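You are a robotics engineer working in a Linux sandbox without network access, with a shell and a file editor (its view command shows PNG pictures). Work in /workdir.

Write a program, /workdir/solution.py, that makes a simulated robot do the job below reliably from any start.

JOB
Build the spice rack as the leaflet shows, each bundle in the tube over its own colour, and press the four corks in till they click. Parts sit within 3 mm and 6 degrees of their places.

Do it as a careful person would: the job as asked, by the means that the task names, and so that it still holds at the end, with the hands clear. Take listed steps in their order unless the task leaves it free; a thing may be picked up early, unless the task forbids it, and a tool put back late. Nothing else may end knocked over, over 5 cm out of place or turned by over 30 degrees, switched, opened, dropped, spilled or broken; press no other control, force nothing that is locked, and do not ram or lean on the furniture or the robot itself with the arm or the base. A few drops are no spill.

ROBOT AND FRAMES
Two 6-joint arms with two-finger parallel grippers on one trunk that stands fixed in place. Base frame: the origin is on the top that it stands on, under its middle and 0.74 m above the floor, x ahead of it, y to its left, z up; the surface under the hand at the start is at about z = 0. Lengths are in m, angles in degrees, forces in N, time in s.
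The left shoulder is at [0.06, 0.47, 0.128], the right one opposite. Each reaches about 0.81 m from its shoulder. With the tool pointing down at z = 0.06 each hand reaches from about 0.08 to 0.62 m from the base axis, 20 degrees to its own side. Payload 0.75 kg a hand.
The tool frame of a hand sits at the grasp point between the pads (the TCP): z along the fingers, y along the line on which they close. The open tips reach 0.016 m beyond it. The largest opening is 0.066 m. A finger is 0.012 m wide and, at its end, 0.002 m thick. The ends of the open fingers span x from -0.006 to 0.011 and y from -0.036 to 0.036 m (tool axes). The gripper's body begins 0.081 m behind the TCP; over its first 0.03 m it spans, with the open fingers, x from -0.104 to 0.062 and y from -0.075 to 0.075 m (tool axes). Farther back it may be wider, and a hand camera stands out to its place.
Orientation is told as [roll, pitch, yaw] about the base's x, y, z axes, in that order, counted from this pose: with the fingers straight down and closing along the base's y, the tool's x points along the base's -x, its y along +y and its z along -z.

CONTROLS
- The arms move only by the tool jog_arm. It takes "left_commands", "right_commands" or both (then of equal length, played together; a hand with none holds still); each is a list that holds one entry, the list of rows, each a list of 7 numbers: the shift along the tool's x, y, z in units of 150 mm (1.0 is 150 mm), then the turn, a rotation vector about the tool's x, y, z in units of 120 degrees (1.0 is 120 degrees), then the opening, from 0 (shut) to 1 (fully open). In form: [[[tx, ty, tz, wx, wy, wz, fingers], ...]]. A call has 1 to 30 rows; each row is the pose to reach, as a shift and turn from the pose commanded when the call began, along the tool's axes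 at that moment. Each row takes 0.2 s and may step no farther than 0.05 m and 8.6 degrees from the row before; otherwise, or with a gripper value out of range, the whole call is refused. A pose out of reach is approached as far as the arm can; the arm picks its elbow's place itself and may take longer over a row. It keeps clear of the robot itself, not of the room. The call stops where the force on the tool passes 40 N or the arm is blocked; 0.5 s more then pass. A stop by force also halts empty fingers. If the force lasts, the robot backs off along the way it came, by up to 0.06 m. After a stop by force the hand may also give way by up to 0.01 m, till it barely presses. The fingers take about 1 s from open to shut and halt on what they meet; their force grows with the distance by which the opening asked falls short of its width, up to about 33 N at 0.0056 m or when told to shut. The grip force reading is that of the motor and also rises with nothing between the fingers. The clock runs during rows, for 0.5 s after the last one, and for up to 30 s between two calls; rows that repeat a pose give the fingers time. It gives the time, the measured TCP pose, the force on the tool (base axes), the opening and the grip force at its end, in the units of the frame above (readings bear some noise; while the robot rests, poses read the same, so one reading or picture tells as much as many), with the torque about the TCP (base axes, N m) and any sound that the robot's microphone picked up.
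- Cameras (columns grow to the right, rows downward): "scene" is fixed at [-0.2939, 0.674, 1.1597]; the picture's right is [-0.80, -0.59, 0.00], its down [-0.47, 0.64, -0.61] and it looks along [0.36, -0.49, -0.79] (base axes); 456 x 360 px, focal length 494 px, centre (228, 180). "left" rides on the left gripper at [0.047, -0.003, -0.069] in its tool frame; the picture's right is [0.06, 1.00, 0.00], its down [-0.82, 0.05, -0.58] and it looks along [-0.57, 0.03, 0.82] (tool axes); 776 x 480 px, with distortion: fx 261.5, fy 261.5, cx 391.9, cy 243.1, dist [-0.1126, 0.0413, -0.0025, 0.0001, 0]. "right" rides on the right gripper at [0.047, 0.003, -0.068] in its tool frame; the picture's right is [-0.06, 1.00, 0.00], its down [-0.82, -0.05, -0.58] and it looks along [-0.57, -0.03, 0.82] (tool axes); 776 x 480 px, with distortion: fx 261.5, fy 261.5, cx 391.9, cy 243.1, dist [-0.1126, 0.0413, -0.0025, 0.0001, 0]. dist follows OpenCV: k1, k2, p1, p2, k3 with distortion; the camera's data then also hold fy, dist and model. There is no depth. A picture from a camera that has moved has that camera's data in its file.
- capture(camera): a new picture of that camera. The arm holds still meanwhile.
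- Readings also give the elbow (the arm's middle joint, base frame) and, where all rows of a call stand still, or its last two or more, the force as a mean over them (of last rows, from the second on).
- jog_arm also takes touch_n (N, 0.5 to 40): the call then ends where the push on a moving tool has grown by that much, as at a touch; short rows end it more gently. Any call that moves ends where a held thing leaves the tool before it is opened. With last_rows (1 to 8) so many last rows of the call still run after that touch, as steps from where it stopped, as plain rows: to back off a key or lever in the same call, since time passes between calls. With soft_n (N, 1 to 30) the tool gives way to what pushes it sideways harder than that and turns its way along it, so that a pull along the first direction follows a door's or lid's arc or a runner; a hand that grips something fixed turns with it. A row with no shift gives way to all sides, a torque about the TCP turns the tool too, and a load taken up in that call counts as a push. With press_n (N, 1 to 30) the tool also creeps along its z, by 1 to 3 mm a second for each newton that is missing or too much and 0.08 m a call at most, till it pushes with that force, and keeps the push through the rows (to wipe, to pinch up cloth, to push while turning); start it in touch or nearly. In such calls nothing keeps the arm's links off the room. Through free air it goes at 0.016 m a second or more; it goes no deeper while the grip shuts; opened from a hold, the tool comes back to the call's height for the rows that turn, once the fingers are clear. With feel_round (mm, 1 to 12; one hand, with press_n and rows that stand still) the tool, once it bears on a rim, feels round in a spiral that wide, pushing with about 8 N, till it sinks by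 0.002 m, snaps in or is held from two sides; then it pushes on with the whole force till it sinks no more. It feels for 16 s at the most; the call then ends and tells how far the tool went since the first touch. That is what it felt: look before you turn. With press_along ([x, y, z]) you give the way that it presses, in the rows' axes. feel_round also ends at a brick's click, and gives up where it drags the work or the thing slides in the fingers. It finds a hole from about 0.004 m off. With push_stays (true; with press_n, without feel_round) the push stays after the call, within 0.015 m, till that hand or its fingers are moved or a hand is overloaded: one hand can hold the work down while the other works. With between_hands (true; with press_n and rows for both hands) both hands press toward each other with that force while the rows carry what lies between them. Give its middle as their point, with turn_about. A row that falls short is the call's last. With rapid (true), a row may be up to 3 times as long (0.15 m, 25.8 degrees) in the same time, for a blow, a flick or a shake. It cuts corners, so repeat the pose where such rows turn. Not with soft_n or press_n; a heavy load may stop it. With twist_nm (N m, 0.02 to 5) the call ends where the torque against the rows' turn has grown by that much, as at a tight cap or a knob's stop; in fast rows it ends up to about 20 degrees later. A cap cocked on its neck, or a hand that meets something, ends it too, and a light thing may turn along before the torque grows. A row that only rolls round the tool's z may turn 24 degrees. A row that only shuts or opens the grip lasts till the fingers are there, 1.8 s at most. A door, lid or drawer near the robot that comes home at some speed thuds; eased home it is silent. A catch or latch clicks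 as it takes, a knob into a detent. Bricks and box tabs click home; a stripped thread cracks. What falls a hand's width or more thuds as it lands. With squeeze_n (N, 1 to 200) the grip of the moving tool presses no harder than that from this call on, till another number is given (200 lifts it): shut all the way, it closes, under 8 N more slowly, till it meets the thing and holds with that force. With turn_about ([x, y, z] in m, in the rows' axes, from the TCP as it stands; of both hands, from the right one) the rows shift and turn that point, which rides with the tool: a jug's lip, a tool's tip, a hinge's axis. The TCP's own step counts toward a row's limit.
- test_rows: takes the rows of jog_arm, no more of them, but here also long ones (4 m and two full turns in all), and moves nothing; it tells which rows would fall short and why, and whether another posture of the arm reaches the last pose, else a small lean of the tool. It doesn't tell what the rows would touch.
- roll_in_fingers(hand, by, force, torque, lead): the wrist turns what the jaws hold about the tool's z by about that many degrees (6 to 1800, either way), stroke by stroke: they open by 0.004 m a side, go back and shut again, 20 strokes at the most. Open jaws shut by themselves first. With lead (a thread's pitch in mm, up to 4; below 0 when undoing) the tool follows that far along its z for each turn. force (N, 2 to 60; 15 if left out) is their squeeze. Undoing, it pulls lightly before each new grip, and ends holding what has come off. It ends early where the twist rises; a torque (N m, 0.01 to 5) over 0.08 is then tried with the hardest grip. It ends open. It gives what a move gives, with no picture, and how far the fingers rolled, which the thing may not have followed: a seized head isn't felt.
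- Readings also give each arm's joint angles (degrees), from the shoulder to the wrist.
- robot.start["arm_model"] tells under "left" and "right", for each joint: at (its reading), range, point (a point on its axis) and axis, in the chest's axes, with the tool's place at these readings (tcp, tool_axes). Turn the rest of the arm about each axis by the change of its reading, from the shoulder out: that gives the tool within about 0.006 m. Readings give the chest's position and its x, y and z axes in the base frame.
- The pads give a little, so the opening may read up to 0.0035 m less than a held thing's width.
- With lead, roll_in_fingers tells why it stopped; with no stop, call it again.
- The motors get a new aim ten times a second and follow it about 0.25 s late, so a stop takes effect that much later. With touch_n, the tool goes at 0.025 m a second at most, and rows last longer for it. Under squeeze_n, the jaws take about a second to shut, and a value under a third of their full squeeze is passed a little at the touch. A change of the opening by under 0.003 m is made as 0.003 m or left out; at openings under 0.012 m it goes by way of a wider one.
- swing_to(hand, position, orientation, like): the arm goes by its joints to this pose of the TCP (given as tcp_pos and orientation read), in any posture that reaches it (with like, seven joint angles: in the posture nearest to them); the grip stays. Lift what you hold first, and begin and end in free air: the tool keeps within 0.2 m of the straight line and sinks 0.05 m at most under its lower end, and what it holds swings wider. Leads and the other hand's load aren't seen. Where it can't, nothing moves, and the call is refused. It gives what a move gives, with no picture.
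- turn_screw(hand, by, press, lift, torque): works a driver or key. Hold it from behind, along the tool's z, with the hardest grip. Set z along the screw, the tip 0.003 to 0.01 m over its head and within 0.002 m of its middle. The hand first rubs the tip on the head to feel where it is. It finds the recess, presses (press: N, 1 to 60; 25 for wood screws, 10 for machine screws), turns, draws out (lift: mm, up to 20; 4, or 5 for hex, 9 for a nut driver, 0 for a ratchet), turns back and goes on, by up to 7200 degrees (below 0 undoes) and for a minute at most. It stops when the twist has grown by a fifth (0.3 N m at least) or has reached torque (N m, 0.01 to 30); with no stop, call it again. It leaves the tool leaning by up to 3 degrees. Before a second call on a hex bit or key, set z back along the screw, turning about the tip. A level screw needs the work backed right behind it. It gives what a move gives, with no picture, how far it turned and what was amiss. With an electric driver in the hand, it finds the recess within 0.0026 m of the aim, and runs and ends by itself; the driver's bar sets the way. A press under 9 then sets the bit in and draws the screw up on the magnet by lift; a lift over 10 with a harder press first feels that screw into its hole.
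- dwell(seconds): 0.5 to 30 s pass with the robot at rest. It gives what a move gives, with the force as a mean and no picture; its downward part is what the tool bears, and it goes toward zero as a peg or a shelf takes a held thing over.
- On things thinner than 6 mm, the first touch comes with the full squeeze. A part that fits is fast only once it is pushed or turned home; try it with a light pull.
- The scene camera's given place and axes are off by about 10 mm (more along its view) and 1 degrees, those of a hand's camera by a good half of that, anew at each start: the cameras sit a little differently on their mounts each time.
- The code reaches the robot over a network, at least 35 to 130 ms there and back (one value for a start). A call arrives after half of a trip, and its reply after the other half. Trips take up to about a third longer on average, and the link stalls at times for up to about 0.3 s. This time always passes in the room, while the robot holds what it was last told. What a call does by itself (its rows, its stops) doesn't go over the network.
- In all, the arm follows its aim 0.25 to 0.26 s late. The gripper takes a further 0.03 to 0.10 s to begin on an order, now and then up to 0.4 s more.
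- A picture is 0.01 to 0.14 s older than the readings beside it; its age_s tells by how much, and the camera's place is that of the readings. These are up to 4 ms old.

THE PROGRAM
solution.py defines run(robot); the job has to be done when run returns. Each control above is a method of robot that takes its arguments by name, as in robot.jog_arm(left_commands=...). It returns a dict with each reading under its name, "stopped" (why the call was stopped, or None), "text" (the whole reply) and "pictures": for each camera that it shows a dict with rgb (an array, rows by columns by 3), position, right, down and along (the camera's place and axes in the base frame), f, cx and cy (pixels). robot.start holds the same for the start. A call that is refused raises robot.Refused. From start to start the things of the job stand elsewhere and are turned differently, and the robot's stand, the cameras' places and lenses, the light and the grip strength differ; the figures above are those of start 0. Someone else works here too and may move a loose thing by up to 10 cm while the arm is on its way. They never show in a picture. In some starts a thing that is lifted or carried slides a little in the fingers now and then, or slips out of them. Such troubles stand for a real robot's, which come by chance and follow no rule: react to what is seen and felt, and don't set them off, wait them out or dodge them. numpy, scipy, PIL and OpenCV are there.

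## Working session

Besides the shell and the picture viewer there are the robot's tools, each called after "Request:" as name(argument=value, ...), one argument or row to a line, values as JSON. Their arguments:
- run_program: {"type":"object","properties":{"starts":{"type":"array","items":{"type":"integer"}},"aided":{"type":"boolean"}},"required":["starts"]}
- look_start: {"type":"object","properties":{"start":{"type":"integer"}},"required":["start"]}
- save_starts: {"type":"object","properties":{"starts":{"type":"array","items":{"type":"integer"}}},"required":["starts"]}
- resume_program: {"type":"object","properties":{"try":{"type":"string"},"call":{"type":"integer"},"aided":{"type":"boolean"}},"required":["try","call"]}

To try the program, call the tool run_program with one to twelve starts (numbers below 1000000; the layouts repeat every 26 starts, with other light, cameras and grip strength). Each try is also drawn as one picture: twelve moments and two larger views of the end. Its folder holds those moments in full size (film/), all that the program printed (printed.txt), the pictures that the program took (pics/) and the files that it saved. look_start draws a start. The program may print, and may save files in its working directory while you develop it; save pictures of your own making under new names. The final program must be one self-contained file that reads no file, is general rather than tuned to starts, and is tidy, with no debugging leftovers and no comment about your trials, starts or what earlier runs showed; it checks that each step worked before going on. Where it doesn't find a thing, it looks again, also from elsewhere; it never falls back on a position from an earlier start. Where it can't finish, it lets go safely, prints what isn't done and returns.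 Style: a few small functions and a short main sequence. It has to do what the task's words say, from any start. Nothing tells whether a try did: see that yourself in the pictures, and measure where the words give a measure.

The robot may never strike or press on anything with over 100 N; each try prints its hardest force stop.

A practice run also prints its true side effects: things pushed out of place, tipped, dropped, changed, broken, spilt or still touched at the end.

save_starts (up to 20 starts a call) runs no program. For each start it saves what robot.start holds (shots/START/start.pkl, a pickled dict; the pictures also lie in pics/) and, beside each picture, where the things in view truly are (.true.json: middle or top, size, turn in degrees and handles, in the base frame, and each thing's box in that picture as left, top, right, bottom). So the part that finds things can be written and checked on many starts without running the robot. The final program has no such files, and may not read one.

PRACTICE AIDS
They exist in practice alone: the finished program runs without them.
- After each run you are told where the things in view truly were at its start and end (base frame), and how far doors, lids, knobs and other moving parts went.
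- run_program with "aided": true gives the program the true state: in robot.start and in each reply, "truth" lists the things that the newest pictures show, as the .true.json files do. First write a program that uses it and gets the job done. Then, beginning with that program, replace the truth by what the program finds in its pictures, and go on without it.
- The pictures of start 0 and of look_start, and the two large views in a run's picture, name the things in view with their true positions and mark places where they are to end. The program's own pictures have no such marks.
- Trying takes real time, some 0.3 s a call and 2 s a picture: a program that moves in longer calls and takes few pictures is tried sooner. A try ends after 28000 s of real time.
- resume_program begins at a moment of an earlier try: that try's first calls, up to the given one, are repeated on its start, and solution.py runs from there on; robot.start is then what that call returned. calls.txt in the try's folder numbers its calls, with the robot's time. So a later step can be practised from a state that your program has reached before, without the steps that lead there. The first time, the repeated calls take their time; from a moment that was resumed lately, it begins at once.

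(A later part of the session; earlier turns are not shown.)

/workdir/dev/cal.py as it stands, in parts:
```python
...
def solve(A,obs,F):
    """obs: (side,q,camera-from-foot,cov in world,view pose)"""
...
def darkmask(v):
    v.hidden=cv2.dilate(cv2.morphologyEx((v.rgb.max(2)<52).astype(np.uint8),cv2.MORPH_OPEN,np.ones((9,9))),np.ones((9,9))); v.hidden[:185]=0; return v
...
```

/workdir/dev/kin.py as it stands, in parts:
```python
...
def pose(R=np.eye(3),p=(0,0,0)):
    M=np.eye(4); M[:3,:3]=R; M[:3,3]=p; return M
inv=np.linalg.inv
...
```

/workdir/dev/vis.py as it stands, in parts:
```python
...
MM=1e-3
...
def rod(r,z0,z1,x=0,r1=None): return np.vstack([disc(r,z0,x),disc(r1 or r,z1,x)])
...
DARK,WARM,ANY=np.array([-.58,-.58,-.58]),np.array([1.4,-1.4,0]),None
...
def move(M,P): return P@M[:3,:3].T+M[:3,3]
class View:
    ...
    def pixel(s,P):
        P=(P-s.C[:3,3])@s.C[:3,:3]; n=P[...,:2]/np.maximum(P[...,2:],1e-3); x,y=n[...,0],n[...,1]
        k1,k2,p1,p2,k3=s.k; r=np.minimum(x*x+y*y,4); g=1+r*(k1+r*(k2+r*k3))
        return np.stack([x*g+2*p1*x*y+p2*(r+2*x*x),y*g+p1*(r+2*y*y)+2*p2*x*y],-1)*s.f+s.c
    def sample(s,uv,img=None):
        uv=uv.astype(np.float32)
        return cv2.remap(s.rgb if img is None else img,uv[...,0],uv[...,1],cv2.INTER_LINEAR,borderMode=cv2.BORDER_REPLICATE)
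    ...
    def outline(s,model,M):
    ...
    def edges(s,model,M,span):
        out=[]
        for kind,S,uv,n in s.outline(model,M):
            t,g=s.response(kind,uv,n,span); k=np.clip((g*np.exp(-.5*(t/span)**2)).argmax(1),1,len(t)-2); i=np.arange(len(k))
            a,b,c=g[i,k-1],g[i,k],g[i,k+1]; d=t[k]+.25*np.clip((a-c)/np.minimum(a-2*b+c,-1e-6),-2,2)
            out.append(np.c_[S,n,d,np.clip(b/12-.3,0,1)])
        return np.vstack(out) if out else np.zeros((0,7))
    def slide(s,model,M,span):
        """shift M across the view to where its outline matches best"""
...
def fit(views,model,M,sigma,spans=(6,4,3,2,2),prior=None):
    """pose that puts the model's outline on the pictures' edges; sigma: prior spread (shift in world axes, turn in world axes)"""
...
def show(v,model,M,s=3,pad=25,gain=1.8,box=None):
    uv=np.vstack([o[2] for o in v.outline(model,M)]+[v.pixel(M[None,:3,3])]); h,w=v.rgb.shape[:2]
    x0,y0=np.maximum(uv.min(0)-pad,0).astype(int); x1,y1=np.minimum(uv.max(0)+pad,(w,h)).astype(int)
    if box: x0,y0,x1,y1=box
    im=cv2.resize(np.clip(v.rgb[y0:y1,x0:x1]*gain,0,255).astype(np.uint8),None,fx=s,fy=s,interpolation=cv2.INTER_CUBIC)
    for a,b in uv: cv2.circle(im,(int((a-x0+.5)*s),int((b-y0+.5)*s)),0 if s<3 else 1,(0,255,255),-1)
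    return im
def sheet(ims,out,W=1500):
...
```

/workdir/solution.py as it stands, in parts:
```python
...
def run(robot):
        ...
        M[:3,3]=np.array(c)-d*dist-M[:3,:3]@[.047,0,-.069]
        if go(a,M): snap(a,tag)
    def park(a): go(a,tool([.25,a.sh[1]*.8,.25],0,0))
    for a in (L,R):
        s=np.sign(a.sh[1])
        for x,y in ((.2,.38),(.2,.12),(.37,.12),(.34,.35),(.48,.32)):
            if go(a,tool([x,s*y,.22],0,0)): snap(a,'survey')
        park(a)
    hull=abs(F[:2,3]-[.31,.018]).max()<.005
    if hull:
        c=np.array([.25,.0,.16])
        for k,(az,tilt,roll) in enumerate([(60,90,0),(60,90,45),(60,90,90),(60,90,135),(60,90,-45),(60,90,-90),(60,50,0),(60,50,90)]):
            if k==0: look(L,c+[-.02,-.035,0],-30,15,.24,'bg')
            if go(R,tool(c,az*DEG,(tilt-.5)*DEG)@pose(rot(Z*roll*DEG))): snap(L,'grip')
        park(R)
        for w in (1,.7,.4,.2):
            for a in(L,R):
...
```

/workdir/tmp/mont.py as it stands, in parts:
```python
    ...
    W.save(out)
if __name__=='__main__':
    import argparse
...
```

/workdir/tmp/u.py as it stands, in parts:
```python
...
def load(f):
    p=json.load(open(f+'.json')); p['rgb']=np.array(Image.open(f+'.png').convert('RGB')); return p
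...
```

Request:
run_program(
  starts=[3,5,8,14,17,21],
  aided=true,
)

```text
start 3: the program ran to its end; ended at 117 s after 100 calls; force stops 0; side effects: none; picture: runs/012_start3/film.png
truly, at the start (base frame, m): basalt foot middle [0.31, 0.018, 0.017], turned -108.0 degrees; rack post middle [0.298, 0.305, 0.011], turned 0.0 degrees; rack post middle [0.275, -0.362, 0.011], turned -91.0 degrees; rack rail middle [0.209, 0.329, 0.008], turned -93.0 degrees; spice tube middle [0.265, -0.28, 0.013], turned 90.0 degrees; spice tube middle [0.265, -0.24, 0.013], turned 90.0 degrees; spice tube middle [0.201, -0.174, 0.013], turned 83.0 degrees; spice tube middle [0.469, -0.279, 0.013], turned 98.0 degrees; vanilla bundle middle [0.249, -0.325, 0.008], turned 88.0 degrees; cinnamon bundle middle [0.421, -0.173, 0.008], turned 102.0 degrees; lemongrass bundle middle [0.435, -0.23, 0.008], turned 90.0 degrees; vetiver bundle middle [0.418, -0.335, 0.008], turned 84.0 degrees; tube cork middle [0.396, -0.433, 0.013], turned 91.0 degrees; tube cork middle [0.543, -0.347, 0.013], turned 114.0 degrees; tube cork middle [0.381, 0.214, 0.013], turned 44.0 degrees; tube cork middle [0.448, -0.078, 0.013], turned 174.0 degrees
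truly, at the end (base frame, m): basalt foot middle [0.344, 0.064, 0.017], turned -108.0 degrees; rack post middle [0.298, 0.305, 0.011], turned 0.0 degrees; rack post middle [0.275, -0.362, 0.011], turned -91.0 degrees; rack rail middle [0.209, 0.329, 0.008], turned -93.0 degrees; spice tube middle [0.265, -0.28, 0.013], turned 90.0 degrees; spice tube middle [0.265, -0.24, 0.013], turned 90.0 degrees; spice tube middle [0.201, -0.174, 0.013], turned 83.0 degrees; spice tube middle [0.469, -0.279, 0.013], turned 98.0 degrees; vanilla bundle middle [0.249, -0.325, 0.008], turned 88.0 degrees; cinnamon bundle middle [0.421, -0.173, 0.008], turned 102.0 degrees; lemongrass bundle middle [0.435, -0.23, 0.008], turned 90.0 degrees; vetiver bundle middle [0.418, -0.335, 0.008], turned 84.0 degrees; tube cork middle [0.396, -0.433, 0.013], turned 91.0 degrees; tube cork middle [0.543, -0.347, 0.013], turned 114.0 degrees; tube cork middle [0.381, 0.214, 0.013], turned 44.0 degrees; tube cork middle [0.448, -0.078, 0.013], turned 174.0 degrees
14 res 1.9 foot err [ 1.6 -1.9]

start 5: the program ran to its end; ended at 114 s after 93 calls; force stops 0; side effects: none; picture: runs/012_start5/film.png
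truly, at the start (base frame, m): basalt foot middle [0.298, -0.024, 0.017], turned -90.0 degrees; rack post middle [0.222, 0.263, 0.011], turned 19.0 degrees; rack post middle [0.231, -0.408, 0.011], turned -127.0 degrees; rack rail middle [0.328, 0.302, 0.008], turned 78.0 degrees; spice tube middle [0.215, -0.28, 0.013], turned 90.0 degrees; spice tube middle [0.215, -0.24, 0.013], turned 90.0 degrees; spice tube middle [0.2, -0.191, 0.013], turned 92.0 degrees; spice tube middle [0.395, -0.28, 0.013], turned 90.0 degrees; vanilla bundle middle [0.194, -0.326, 0.008], turned 82.0 degrees; cinnamon bundle middle [0.378, -0.2, 0.008], turned 91.0 degrees; lemongrass bundle middle [0.385, -0.236, 0.008], turned 88.0 degrees; vetiver bundle middle [0.384, -0.334, 0.008], turned 85.0 degrees; tube cork middle [0.32, -0.427, 0.013], turned 164.0 degrees; tube cork middle [0.49, -0.339, 0.013], turned 28.0 degrees; tube cork middle [0.404, 0.051, 0.013], turned 105.0 degrees; tube cork middle [0.213, 0.012, 0.013], turned -54.0 degrees
truly, at the end (base frame, m): basalt foot middle [0.298, -0.024, 0.017], turned -90.0 degrees; rack post middle [0.222, 0.263, 0.011], turned 19.0 degrees; rack post middle [0.231, -0.408, 0.011], turned -127.0 degrees; rack rail middle [0.328, 0.302, 0.008], turned 78.0 degrees; spice tube middle [0.215, -0.28, 0.013], turned 90.0 degrees; spice tube middle [0.215, -0.24, 0.013], turned 90.0 degrees; spice tube middle [0.2, -0.191, 0.013], turned 92.0 degrees; spice tube middle [0.395, -0.28, 0.013], turned 90.0 degrees; vanilla bundle middle [0.194, -0.326, 0.008], turned 82.0 degrees; cinnamon bundle middle [0.378, -0.2, 0.008], turned 91.0 degrees; lemongrass bundle middle [0.385, -0.236, 0.008], turned 88.0 degrees; vetiver bundle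 middle [0.384, -0.334, 0.008], turned 85.0 degrees; tube cork middle [0.32, -0.427, 0.013], turned 164.0 degrees; tube cork middle [0.49, -0.339, 0.013], turned 28.0 degrees; tube cork middle [0.404, 0.051, 0.013], turned 105.0 degrees; tube cork middle [0.213, 0.012, 0.013], turned -54.0 degrees
15 res 1.9 foot err [3.6 0.4]

start 8: the program ran to its end; ended at 101 s after 89 calls; force stops 0; side effects: none; picture: runs/012_start8/film.png
truly, at the start (base frame, m): basalt foot middle [0.381, -0.024, 0.017], turned -75.0 degrees; rack post middle [0.362, 0.303, 0.011], turned -20.0 degrees; rack post middle [0.279, -0.419, 0.011], turned 120.0 degrees; rack rail middle [0.224, 0.07, 0.008], turned -106.0 degrees; spice tube middle [0.217, -0.285, 0.013], turned 91.0 degrees; spice tube middle [0.265, -0.24, 0.013], turned 90.0 degrees; spice tube middle [0.241, -0.194, 0.013], turned 89.0 degrees; spice tube middle [0.443, -0.288, 0.013], turned 91.0 degrees; vanilla bundle middle [0.201, -0.341, 0.008], turned 105.0 degrees; cinnamon bundle middle [0.435, -0.19, 0.008], turned 90.0 degrees; lemongrass bundle middle [0.436, -0.231, 0.008], turned 94.0 degrees; vetiver bundle middle [0.415, -0.33, 0.008], turned 90.0 degrees; tube cork middle [0.511, -0.392, 0.013], turned 63.0 degrees; tube cork middle [0.553, -0.287, 0.013], turned -90.0 degrees; tube cork middle [0.392, 0.174, 0.013], turned -143.0 degrees; tube cork middle [0.336, 0.178, 0.013], turned 24.0 degrees
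truly, at the end (base frame, m): basalt foot middle [0.381, -0.024, 0.017], turned -75.0 degrees; rack post middle [0.362, 0.303, 0.011], turned -20.0 degrees; rack post middle [0.279, -0.419, 0.011], turned 120.0 degrees; rack rail middle [0.224, 0.07, 0.008], turned -106.0 degrees; spice tube middle [0.217, -0.285, 0.013], turned 91.0 degrees; spice tube middle [0.265, -0.24, 0.013], turned 90.0 degrees; spice tube middle [0.241, -0.194, 0.013], turned 89.0 degrees; spice tube middle [0.443, -0.288, 0.013], turned 91.0 degrees; vanilla bundle middle [0.201, -0.341, 0.008], turned 105.0 degrees; cinnamon bundle middle [0.435, -0.19, 0.008], turned 90.0 degrees; lemongrass bundle middle [0.436, -0.231, 0.008], turned 94.0 degrees; vetiver bundle middle [0.415, -0.33, 0.008], turned 90.0 degrees; tube cork middle [0.511, -0.392, 0.013], turned 63.0 degrees; tube cork middle [0.553, -0.287, 0.013], turned -90.0 degrees; tube cork middle [0.392, 0.174, 0.013], turned -143.0 degrees; tube cork middle [0.336, 0.178, 0.013], turned 24.0 degrees
13 res 3.1 foot err [ 2.3 -1.7]

start 14: the program ran to its end; ended at 107 s after 94 calls; force stops 0; side effects: none; picture: runs/012_start14/film.png
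truly, at the start (base frame, m): basalt foot middle [0.357, 0.103, 0.017], turned -141.0 degrees; rack post middle [0.283, 0.323, 0.011], turned -7.0 degrees; rack post middle [0.28, -0.271, 0.011], turned -97.0 degrees; rack rail middle [0.198, 0.414, 0.008], turned -98.0 degrees; spice tube middle [0.265, -0.18, 0.013], turned 90.0 degrees; spice tube middle [0.265, -0.14, 0.013], turned 90.0 degrees; spice tube middle [0.236, -0.082, 0.013], turned 103.0 degrees; spice tube middle [0.463, -0.177, 0.013], turned 88.0 degrees; vanilla bundle middle [0.255, -0.23, 0.008], turned 90.0 degrees; cinnamon bundle middle [0.423, -0.062, 0.008], turned 99.0 degrees; lemongrass bundle middle [0.435, -0.13, 0.008], turned 90.0 degrees; vetiver bundle middle [0.414, -0.247, 0.008], turned 114.0 degrees; tube cork middle [0.242, -0.38, 0.013], turned -180.0 degrees; tube cork middle [0.588, -0.23, 0.013], turned -155.0 degrees; tube cork middle [0.352, 0.301, 0.013], turned -63.0 degrees; tube cork middle [0.344, 0.381, 0.013], turned 177.0 degrees
truly, at the end (base frame, m): basalt foot middle [0.277, 0.153, 0.017], turned -137.0 degrees; rack post middle [0.283, 0.323, 0.011], turned -7.0 degrees; rack post middle [0.28, -0.271, 0.011], turned -97.0 degrees; rack rail middle [0.198, 0.414, 0.008], turned -98.0 degrees; spice tube middle [0.265, -0.18, 0.013], turned 90.0 degrees; spice tube middle [0.265, -0.14, 0.013], turned 90.0 degrees; spice tube middle [0.236, -0.082, 0.013], turned 103.0 degrees; spice tube middle [0.463, -0.177, 0.013], turned 88.0 degrees; vanilla bundle middle [0.255, -0.23, 0.008], turned 90.0 degrees; cinnamon bundle middle [0.423, -0.062, 0.008], turned 99.0 degrees; lemongrass bundle middle [0.435, -0.13, 0.008], turned 90.0 degrees; vetiver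 bundle middle [0.414, -0.247, 0.008], turned 114.0 degrees; tube cork middle [0.242, -0.38, 0.013], turned -180.0 degrees; tube cork middle [0.588, -0.23, 0.013], turned -155.0 degrees; tube cork middle [0.352, 0.301, 0.013], turned -63.0 degrees; tube cork middle [0.344, 0.381, 0.013], turned 177.0 degrees
13 res 5.8 foot err [-3.2  3.3]

start 17: the program ran to its end; ended at 110 s after 91 calls; force stops 0; side effects: none; picture: runs/012_start17/film.png
truly, at the start (base frame, m): basalt foot middle [0.336, 0.052, 0.017], turned 27.0 degrees; rack post middle [0.292, 0.375, 0.011], turned 7.0 degrees; rack post middle [0.343, -0.339, 0.011], turned 102.0 degrees; rack rail middle [0.207, 0.307, 0.008], turned -87.0 degrees; spice tube middle [0.265, -0.23, 0.013], turned 90.0 degrees; spice tube middle [0.265, -0.19, 0.013], turned 90.0 degrees; spice tube middle [0.197, -0.135, 0.013], turned 91.0 degrees; spice tube middle [0.462, -0.232, 0.013], turned 93.0 degrees; vanilla bundle middle [0.218, -0.284, 0.008], turned 90.0 degrees; cinnamon bundle middle [0.422, -0.113, 0.008], turned 69.0 degrees; lemongrass bundle middle [0.428, -0.184, 0.008], turned 90.0 degrees; vetiver bundle middle [0.45, -0.279, 0.008], turned 84.0 degrees; tube cork middle [0.202, -0.37, 0.013], turned 168.0 degrees; tube cork middle [0.587, -0.274, 0.013], turned 98.0 degrees; tube cork middle [0.286, 0.234, 0.013], turned 36.0 degrees; tube cork middle [0.392, 0.227, 0.013], turned -10.0 degrees
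truly, at the end (base frame, m): basalt foot middle [0.336, 0.052, 0.017], turned 27.0 degrees; rack post middle [0.292, 0.375, 0.011], turned 7.0 degrees; rack post middle [0.343, -0.339, 0.011], turned 102.0 degrees; rack rail middle [0.207, 0.307, 0.008], turned -87.0 degrees; spice tube middle [0.265, -0.23, 0.013], turned 90.0 degrees; spice tube middle [0.265, -0.19, 0.013], turned 90.0 degrees; spice tube middle [0.197, -0.135, 0.013], turned 91.0 degrees; spice tube middle [0.462, -0.232, 0.013], turned 93.0 degrees; vanilla bundle middle [0.218, -0.284, 0.008], turned 90.0 degrees; cinnamon bundle middle [0.422, -0.113, 0.008], turned 69.0 degrees; lemongrass bundle middle [0.428, -0.184, 0.008], turned 90.0 degrees; vetiver bundle middle [0.45, -0.279, 0.008], turned 84.0 degrees; tube cork middle [0.202, -0.37, 0.013], turned 168.0 degrees; tube cork middle [0.587, -0.274, 0.013], turned 98.0 degrees; tube cork middle [0.286, 0.234, 0.013], turned 36.0 degrees; tube cork middle [0.392, 0.227, 0.013], turned -10.0 degrees
14 res 2.7 foot err [ 0.4 -3.4]

start 21: the program ran to its end; ended at 92 s after 85 calls; force stops 0; side effects: none; picture: runs/012_start21/film.png
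truly, at the start (base frame, m): basalt foot middle [0.295, 0.112, 0.017], turned 175.0 degrees; rack post middle [0.229, 0.394, 0.011], turned 18.0 degrees; rack post middle [0.208, -0.297, 0.011], turned 95.0 degrees; rack rail middle [0.314, 0.462, 0.008], turned -90.0 degrees; spice tube middle [0.255, -0.186, 0.013], turned 94.0 degrees; spice tube middle [0.265, -0.14, 0.013], turned 90.0 degrees; spice tube middle [0.254, 0.027, 0.013], turned 89.0 degrees; spice tube middle [0.445, -0.18, 0.013], turned 90.0 degrees; vanilla bundle middle [0.364, -0.271, 0.008], turned 91.0 degrees; cinnamon bundle middle [0.436, -0.063, 0.008], turned 98.0 degrees; lemongrass bundle middle [0.435, -0.13, 0.008], turned 90.0 degrees; vetiver bundle middle [0.415, -0.23, 0.008], turned 90.0 degrees; tube cork middle [0.322, -0.338, 0.013], turned 72.0 degrees; tube cork middle [0.571, -0.194, 0.013], turned -114.0 degrees; tube cork middle [0.45, 0.231, 0.013], turned 153.0 degrees; tube cork middle [0.463, 0.042, 0.013], turned 11.0 degrees
truly, at the end (base frame, m): basalt foot middle [0.295, 0.112, 0.017], turned 175.0 degrees; rack post middle [0.229, 0.394, 0.011], turned 18.0 degrees; rack post middle [0.208, -0.297, 0.011], turned 95.0 degrees; rack rail middle [0.314, 0.462, 0.008], turned -90.0 degrees; spice tube middle [0.255, -0.186, 0.013], turned 94.0 degrees; spice tube middle [0.265, -0.14, 0.013], turned 90.0 degrees; spice tube middle [0.254, 0.027, 0.013], turned 89.0 degrees; vanilla bundle middle [0.364, -0.271, 0.008], turned 91.0 degrees; cinnamon bundle middle [0.436, -0.063, 0.008], turned 98.0 degrees; lemongrass bundle middle [0.435, -0.13, 0.008], turned 90.0 degrees; vetiver bundle middle [0.415, -0.23, 0.008], turned 90.0 degrees; tube cork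 middle [0.322, -0.338, 0.013], turned 72.0 degrees; tube cork middle [0.571, -0.194, 0.013], turned -114.0 degrees; tube cork middle [0.45, 0.231, 0.013], turned 153.0 degrees; tube cork middle [0.463, 0.042, 0.013], turned 11.0 degrees
11 res 3.1 foot err [4.  1.8]
```

```bash
cd /workdir; sed -i 's/hull=abs(F\[:2,3\]-\[.31,.018\]).max()<.005/hull=True/' solution.py; cat > tmp/a.py <<'E'
import sys; sys.path.insert(0,'dev')
from vis import *
import pickle
ims=[]
for s in (5,14):
    st,F,cal,LOG=pickle.load(open(f'runs/012_start{s}/log.pkl','rb'))
    ims+=[cv2.resize(l['pic']['rgb'],None,fx=.48,fy=.48,interpolation=cv2.INTER_AREA) for l in LOG if l['tag'] in('survey','leaf')]
sheet(ims,'tmp/m.png',1510)
E
python tmp/a.py
```

```text
(no output)
```

Request:
run_program(
  starts=[5],
  aided=true,
)

```text
start 5: the program ran to its end; ended at 156 s after 138 calls; force stops 0; side effects: none; picture: runs/013_start5/film.png
truly, at the start (base frame, m): basalt foot middle [0.298, -0.024, 0.017], turned -90.0 degrees; rack post middle [0.222, 0.263, 0.011], turned 19.0 degrees; rack post middle [0.231, -0.408, 0.011], turned -127.0 degrees; rack rail middle [0.328, 0.302, 0.008], turned 78.0 degrees; spice tube middle [0.215, -0.28, 0.013], turned 90.0 degrees; spice tube middle [0.215, -0.24, 0.013], turned 90.0 degrees; spice tube middle [0.2, -0.191, 0.013], turned 92.0 degrees; spice tube middle [0.395, -0.28, 0.013], turned 90.0 degrees; vanilla bundle middle [0.194, -0.326, 0.008], turned 82.0 degrees; cinnamon bundle middle [0.378, -0.2, 0.008], turned 91.0 degrees; lemongrass bundle middle [0.385, -0.236, 0.008], turned 88.0 degrees; vetiver bundle middle [0.384, -0.334, 0.008], turned 85.0 degrees; tube cork middle [0.32, -0.427,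 0.013], turned 164.0 degrees; tube cork middle [0.49, -0.339, 0.013], turned 28.0 degrees; tube cork middle [0.404, 0.051, 0.013], turned 105.0 degrees; tube cork middle [0.213, 0.012, 0.013], turned -54.0 degrees
truly, at the end (base frame, m): basalt foot middle [0.298, -0.024, 0.017], turned -90.0 degrees; rack post middle [0.222, 0.263, 0.011], turned 19.0 degrees; rack post middle [0.231, -0.408, 0.011], turned -127.0 degrees; rack rail middle [0.328, 0.302, 0.008], turned 78.0 degrees; spice tube middle [0.215, -0.28, 0.013], turned 90.0 degrees; spice tube middle [0.215, -0.24, 0.013], turned 90.0 degrees; spice tube middle [0.2, -0.191, 0.013], turned 92.0 degrees; spice tube middle [0.395, -0.28, 0.013], turned 90.0 degrees; vanilla bundle middle [0.194, -0.326, 0.008], turned 82.0 degrees; cinnamon bundle middle [0.378, -0.2, 0.008], turned 91.0 degrees; lemongrass bundle middle [0.385, -0.236, 0.008], turned 88.0 degrees; vetiver bundle middle [0.384, -0.334, 0.008], turned 85.0 degrees; tube cork middle [0.32, -0.427, 0.013], turned 164.0 degrees; tube cork middle [0.49, -0.339, 0.013], turned 28.0 degrees; tube cork middle [0.404, 0.051, 0.013], turned 105.0 degrees; tube cork middle [0.213, 0.012, 0.013], turned -54.0 degrees
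15 res 1.9 foot err [3.7 0.3]
```

View /workdir/tmp/m.png

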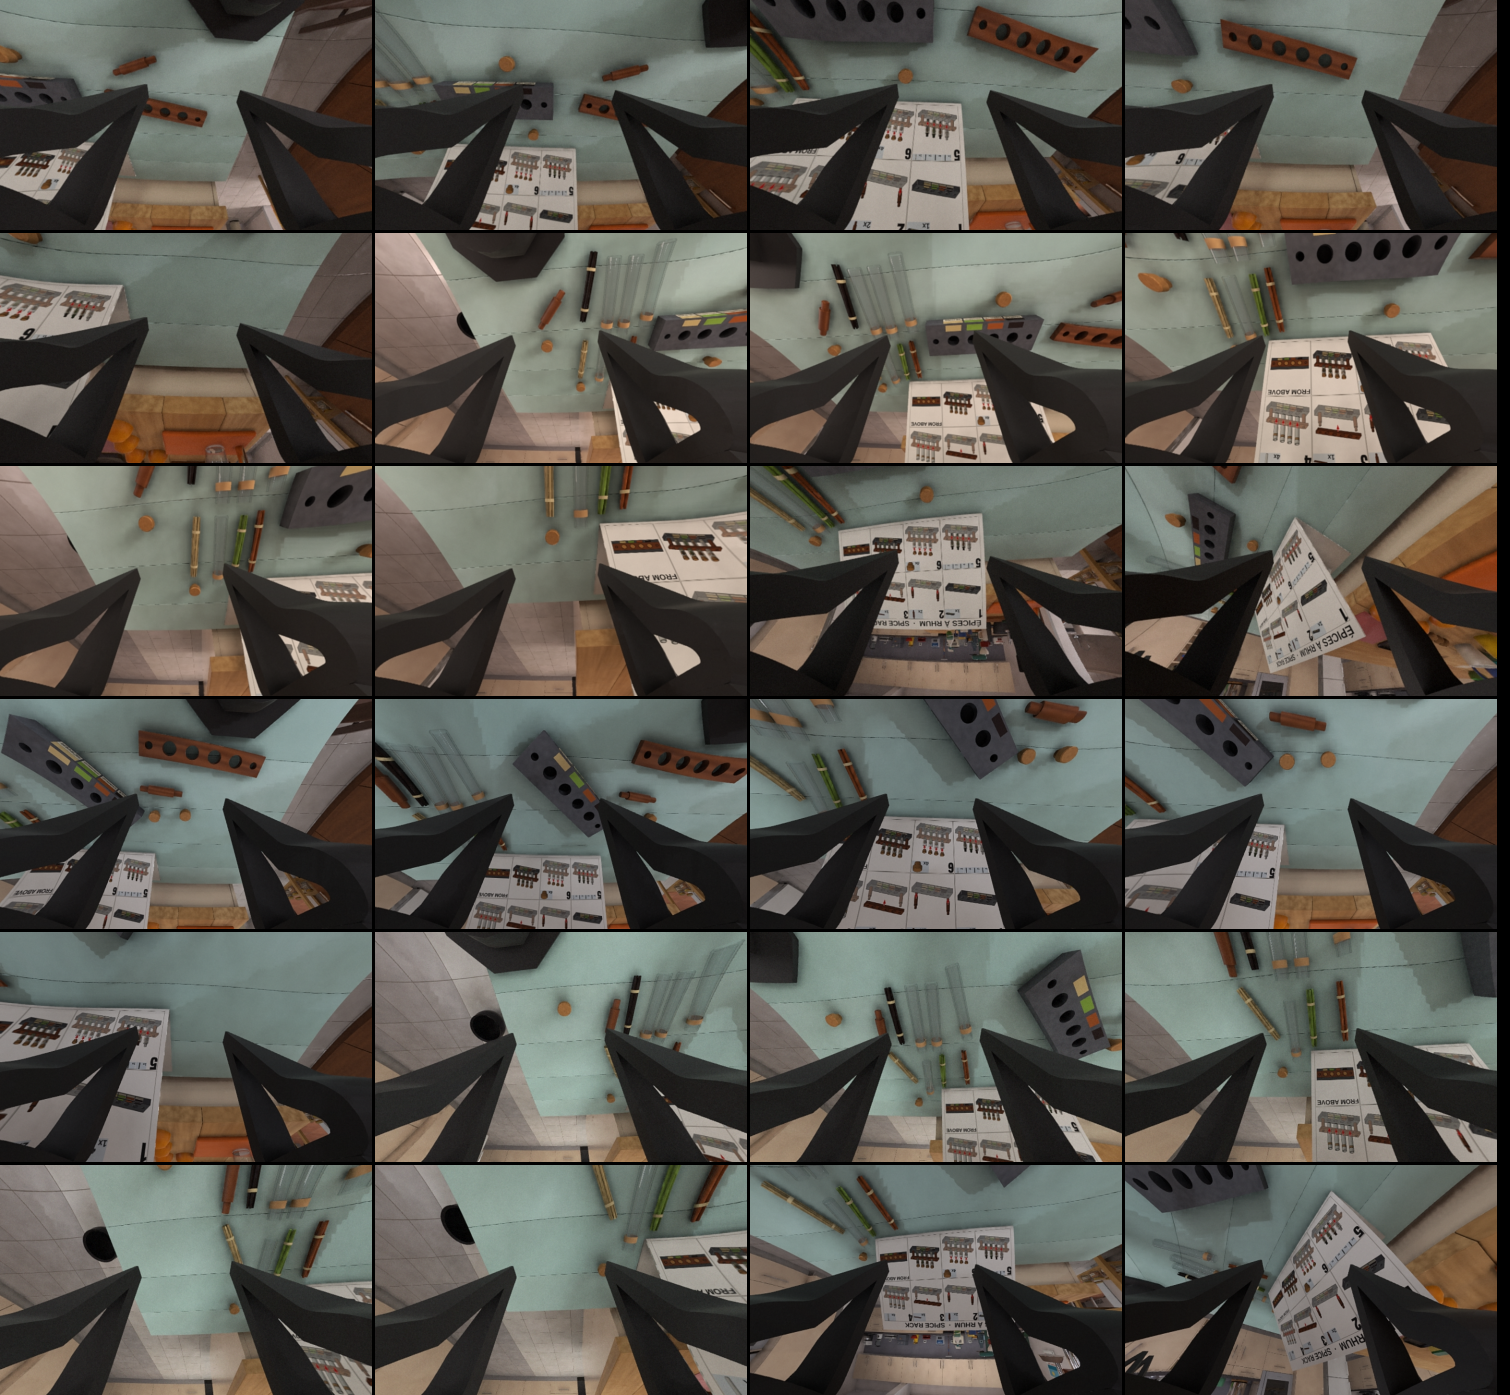

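```bash
cd /workdir; cat > tmp/a.py <<'E'
import sys; sys.path.insert(0,'dev')
from vis import *
import pickle
np.set_printoptions(precision=1,suppress=True,linewidth=170)
st,F,cal,LOG=pickle.load(open('runs/013_start5/log.pkl','rb'))
G=[l for l in LOG if l['tag']=='grip']; ims=[]
for l in G:
    T=l['T']['right']; v=View(l['pic'],l['C']); c=move(inv(T),l['C'][None,:3,3])[0]; print(c*1000)
    ax=0 if abs(c[0])<abs(c[1]) else 1
    if min(abs(c[0]),abs(c[1]))>.06: continue
    u,z=np.meshgrid(np.arange(-120,120,.4),np.arange(-220,30,.4))
    P=np.zeros(u.shape+(3,)); P[...,ax]=u*MM; P[...,2]=z*MM
    im=v.sample(v.pixel(P@T[:3,:3].T+T[:3,3])); im=np.clip((im/255)**.6*330,0,255).astype(np.uint8)
    for k in range(-120,121,20):
        cv2.line(im,(int((k+120)/.4),0),(int((k+120)/.4),700),(255,255,0),1) if k%40==0 else 0; cv2.putText(im,str(k),(int((k+120)/.4),10),0,.35,(255,0,0))
    for k in range(-220,31,20):
        cv2.line(im,(0,int((k+220)/.4)),(600,int((k+220)/.4)),(255,255,0),1) if k%40==0 else 0; cv2.putText(im,str(k),(0,int((k+220)/.4)),0,.35,(255,0,0))
    cv2.putText(im,'xy'[ax]+str((c*1000).round()),(200,30),0,.5,(255,0,0)); ims.append(im)
sheet(ims,'tmp/m.png',1820)
E
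python tmp/a.py
```

```text
[-205.1  109.9  -51.6]
[-71.  222.1 -51.1]
[107.1 207.1 -50.7]
[222.1  71.8 -50.8]
[-224.3  -69.1  -51.4]
[-109.1 -206.7  -49.7]
[-136.4  105.6 -188.3]
[ 104.3  136.1 -187.8]Traceback (most recent call last):
    fh = fp.fileno()
         ^^^^^^^^^
AttributeError: '_idat' object has no attribute 'fileno'

During handling of the above exception, another exception occurred:

Traceback (most recent call last):
  File "/workdir/tmp/a.py", line 19, in <module>
    sheet(ims,'tmp/m.png',1820)
    ~~~~~^^^^^^^^^^^^^^^^^^^^^^
  File "/workdir/dev/vis.py", line 102, in sheet
    S.save(out)
    ~~~~~~^^^^^
ValueError: cannot write empty image
```

View /workdir/tmp/m.png

```bash
cd /workdir; sed -i 's/>.06: continue/>.075: continue/' tmp/a.py; cat >> tmp/a.py <<'E'
l=[l for l in LOG if l['tag']=='own']
sheet(ims[:3],'tmp/m.png',1820)
E
python tmp/a.py >/dev/null
```

```text
(no output)
```

View /workdir/tmp/m.png

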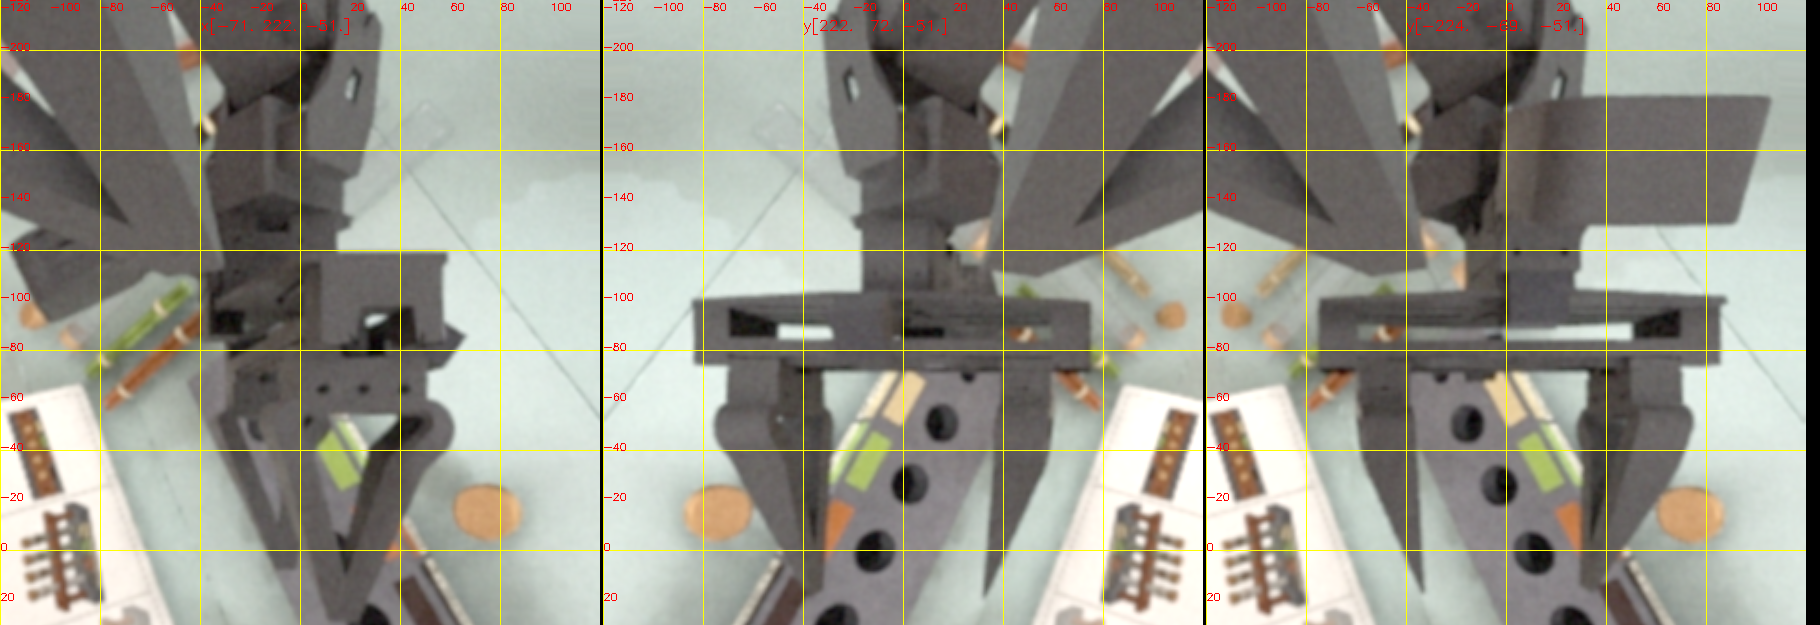

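```bash
cd /workdir; cat > tmp/dims.py <<'E'
import sys; sys.path.insert(0,'dev')
from cal import *
import pickle
from scipy.spatial import cKDTree
np.set_printoptions(precision=2,suppress=True,linewidth=170)
def dims(views,fn,x,M,sig,spans=(6,4,3,2,2)):
    x=np.array(x,float); n=len(x); M0=M
    for span in spans:
        M,sc,_=fit(views,fn(x),M,sig,(span,span),M0)
        pts=[]
        for v in views:
            E=v.edges(fn(x),M,span); E=E[E[:,6]>.3]; pts.append((v.pixel(E[:,:3])+E[:,3:5]*E[:,5:6],E[:,3:5]))
        def res(y):
            r=[y[n:]*1e-3/np.array(sig)]
            for v,(p,nn) in zip(views,pts):
                o=v.outline(fn(y[:n]),pose(rot(y[n+3:]*1e-3)@M[:3,:3],M[:3,3]+y[n:n+3]*1e-3)); uv=np.vstack([k[2] for k in o]); N=np.vstack([k[3] for k in o])
                i=cKDTree(np.c_[uv,N*8]).query(np.c_[p,nn*8])[1]; r.append(((p-uv[i])*N[i]).sum(1))
            return np.concatenate(r)
        y=np.r_[x,np.zeros(6)]
        for it in range(3):
            r=res(y); J=np.array([(res(y+.15*e)-res(y-.15*e))/.3 for e in np.eye(n+6)]).T; w=1/(1+(r/.7)**2)*(abs(J).max(1)<8)
            y-=np.linalg.solve(J.T@(J*w[:,None])+.3*np.eye(n+6),J.T@(w*r))
        x=y[:n]; M=pose(rot(y[n+3:]*1e-3)@M[:3,:3],M[:3,3]+y[n:n+3]*1e-3)
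    print(x,round(sc,2),M[:3,3]*1000); return x,M
def lying(c,yaw): return pose(rot(Z*yaw*DEG)@rot(X*np.pi/2),c)
if __name__=='__main__':
    st,F,cal,LOG=pickle.load(open('runs/013_start5/log.pkl','rb')); ims=[]
    P=[l for l in LOG if l['tag']=='rack post']
    post=lambda x:[(WARM,[rod(x[0],x[1],x[2]),rod(x[3],-x[5],x[1]),rod(x[4],x[2],x[5])])]
    for t,side in zip([t for t in st['truth'] if 'post' in t['name']],('left','right')):
        V=[darkmask(View(l['pic'],l['C'])) for l in P if l['side']==side]; x=[10.5,-31,31,6.8,6.8,50]
        M=V[0].slide(post(x),lying(t['centre'],t['yaw']),15)
        x,M=dims(V,post,x,M,[.005]*3+[.05]*3); ims+=[show(v,post(x),M,3,8) for v in V]
    V=[darkmask(View(l['pic'],l['C'])) for l in LOG if l['tag']=='tube cork' and l['side']=='left']
    print(len(V))
    V=[darkmask(View(l['pic'],l['C'])) for l in LOG if l['tag']=='leaf']
    ims+=[(v.rgb*1.5).clip(0,255).astype(np.uint8) for v in V]
    sheet(ims,'tmp/m.png',1600)
E
python tmp/dims.py
```

```text
[ 10.34 -29.51  29.71   6.85   6.85  49.43] 0.86 [223.13 262.94  10.24]
[ 10.41 -30.11  29.51   6.84   6.85  49.63] 0.92 [ 235.38 -407.53    9.38]
1
```

View /workdir/tmp/m.png

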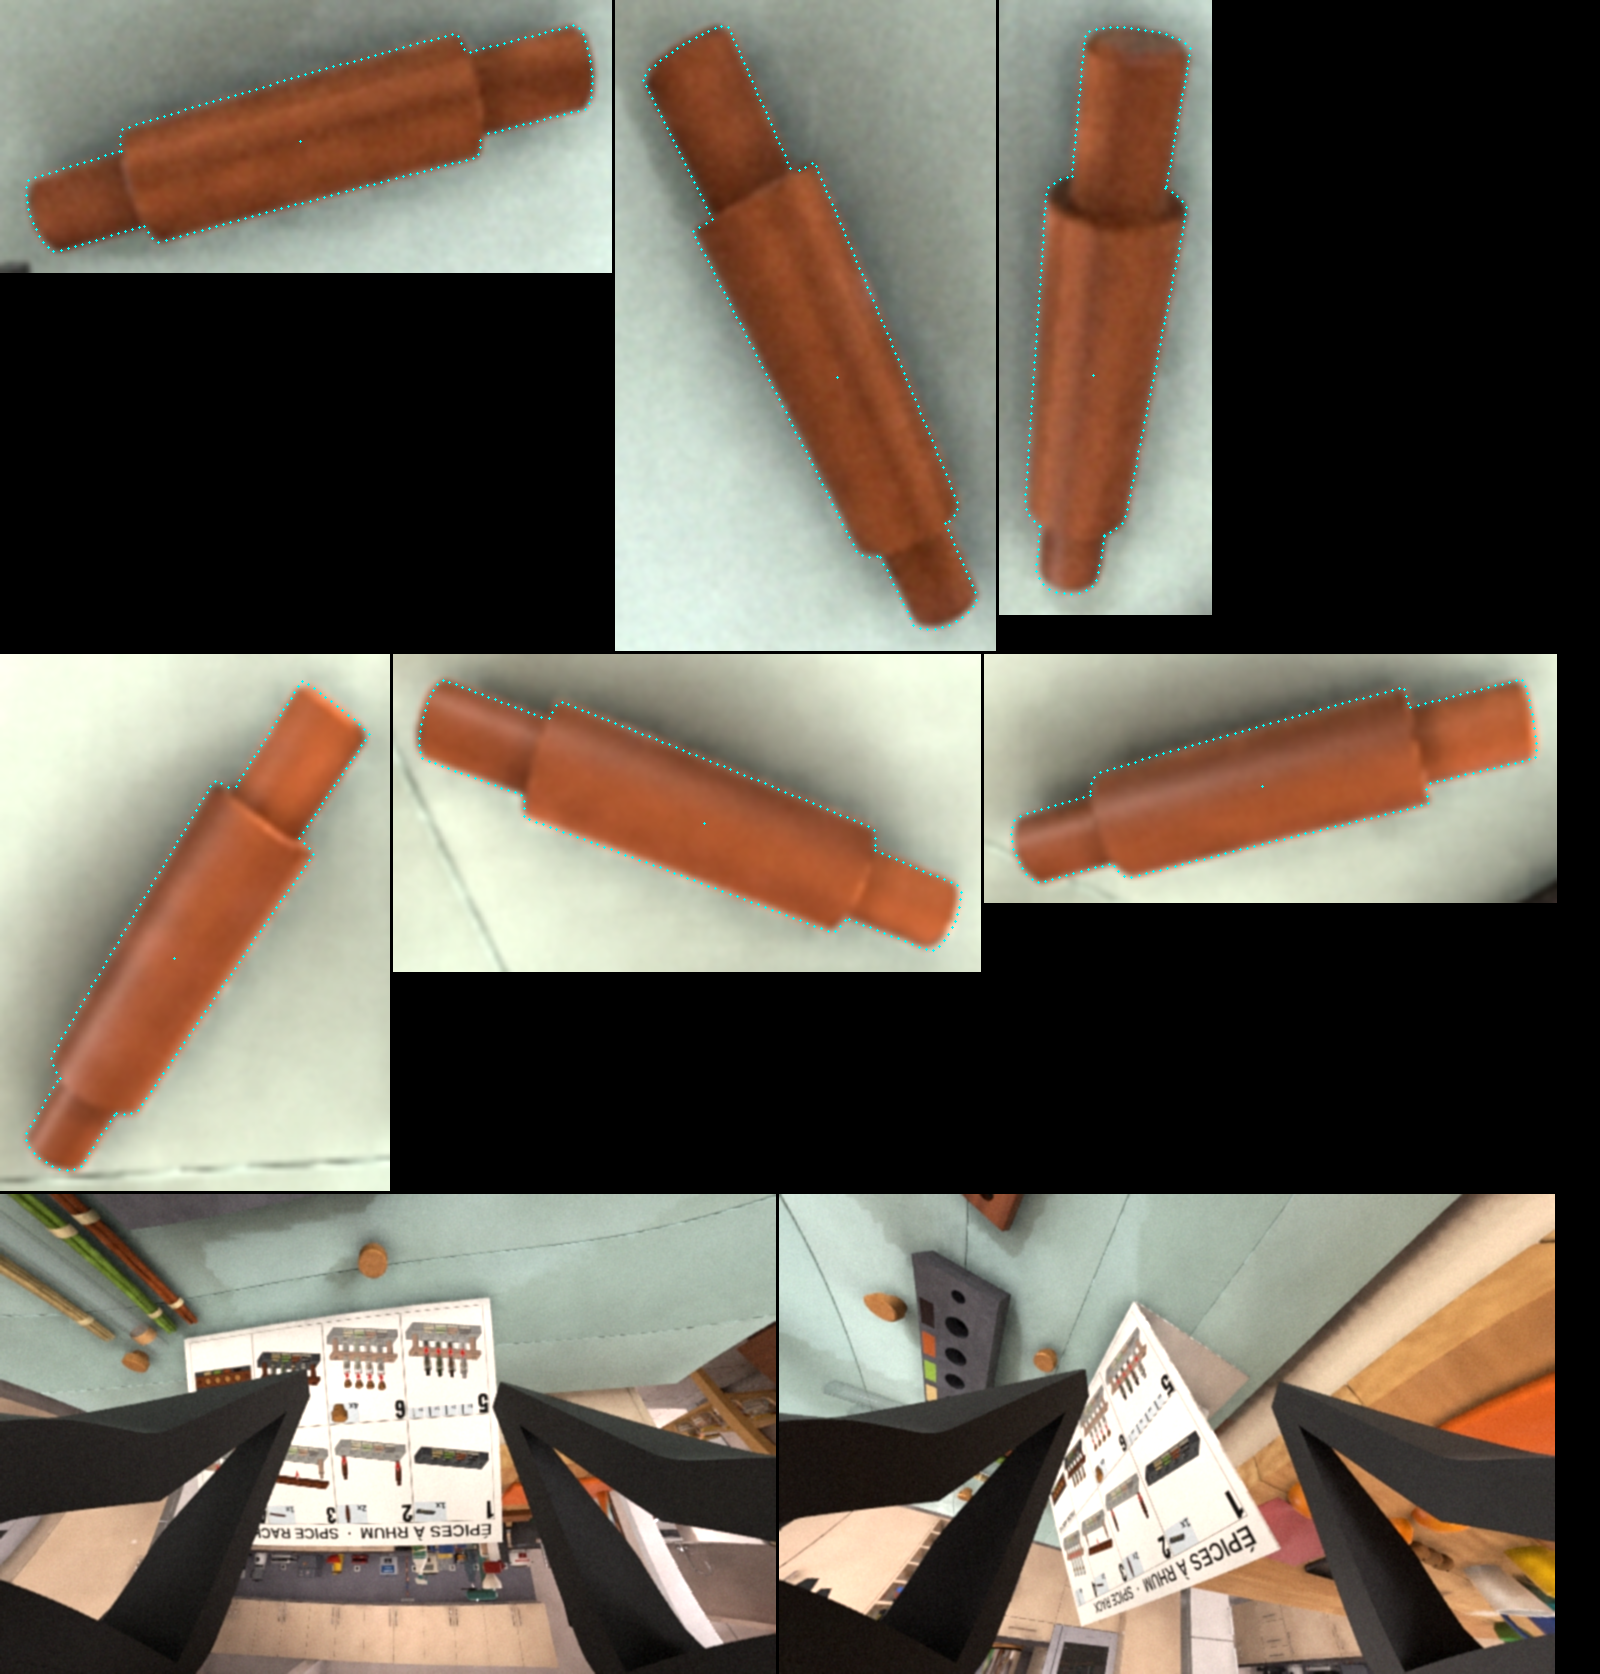

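```bash
cd /workdir; cat > tmp/a.py <<'E'
import sys; sys.path.insert(0,'tmp')
from dims import *
st,F,cal,LOG=pickle.load(open('runs/013_start5/log.pkl','rb')); ims=[]
V=[View(l['pic'],l['C']) for l in LOG if l['tag']=='leaf']
def tri(obs,z=None):
    s=least_squares(lambda p:np.concatenate([V[i].pixel(p)-uv for i,uv in obs]+([[1e4*(p[2]-z)]] if z is not None else [])),[.55,0,.1]); print(s.x*1000,abs(s.fun).max())
tri([(0,(489,105)),(1,(356,109))]); tri([(0,(500,347)),(1,(500,356))]); tri([(0,(185,144))],.003); tri([(1,(304,430))],.265); tri([(1,(467,180))],0)
print({tuple(t['centre'])+tuple(t['size'])+(t['yaw'],t['tilt']) for l in LOG for t in l['truth'] if 'leaf' in t['name']})
cork=lambda x:[(WARM,[rod(x[0],x[1],x[5]),rod(x[2],0,x[1],r1=x[3])])]
for k,t in enumerate([t for t in st['truth'] if 'cork' in t['name']]):
    c=np.array(t['centre']); V=[darkmask(View(l['pic'],l['C'])) for l in LOG]
    V=[v for v in V if np.linalg.norm(v.C[:3,3]-c)<.26 and 20<v.pixel(c)[1]<200 and 50<v.pixel(c)[0]<720]
    x=[14.3,14,8.5,10,0,26]; M=V[0].slide(cork(x),pose(p=c*[1,1,0]),12)
    x,M=dims(V,cork,x,M,[.005]*3+[.001]*3); ims+=[show(v,cork(x),M,5,6) for v in V[:5]]
band=lambda x:[(WARM,[rod(x[0],-x[1],x[1])])]
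for t in [t for t in st['truth'] if 'spice tube' in t['name']][1:]:
    M=lying(t['centre'],t['yaw'])@pose(p=[0,0,.053]); c=M[:3,3]; V=[darkmask(View(l['pic'],l['C'])) for l in LOG]
    V=[v for v in V if np.linalg.norm(v.C[:3,3]-c)<.24 and 20<v.pixel(c)[1]<185 and 150<v.pixel(c)[0]<620]
    x=[13,6.5]; M=V[0].slide(band(x),M,8); x,M=dims(V,band,x,M,[.005]*3+[.01]*3); print((M[:3,3]-c)*1000)
    tube=[(WARM,[rod(x[0],-x[1],x[1])]),(ANY,[rod(12.7,-133,27)])]
    ims+=[show(v,tube,M,3,6) for v in V[:2]]
sheet(ims,'tmp/m.png',1600)
E
python tmp/a.py
```

```text
[476.23 180.91   6.67] 0.6651603910654842
[624.39 180.61 267.27] 0.13687568368555958
[ 478.51 -239.17    3.  ] 2.842170943040401e-14
[ 625.6  -231.15  265.  ] 0.0
[660.87 182.1   -0.  ] 7.477978982176354e-24
{(0.568, -0.03, 0.133, 0.42, 0.193, 0.265, -90.0, 0)}
[14.39 11.15  9.22 10.1   0.   23.43] 0.98 [ 324.45 -427.06    0.36]
[14.35 10.95  9.08  9.95  0.   23.52] 0.91 [ 494.54 -338.26    0.74]
[14.34 14.47  8.5  10.    0.   25.56] 1.0 [407.01  51.92   0.09]
[14.39 14.63  8.5  10.    0.   25.3 ] 1.0 [216.82  11.67  -0.46]
[13.21  6.  ] 0.75 [ 273.01 -240.7    13.3 ]
[ 5.01 -0.7   0.3 ]
[13.3   5.99] 0.8 [ 256.9  -189.26   11.93]
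[ 3.93 -0.11 -1.07]
[13.4   5.97] 0.82 [ 453.34 -279.69   12.61]
[ 5.34  0.31 -0.39]
```

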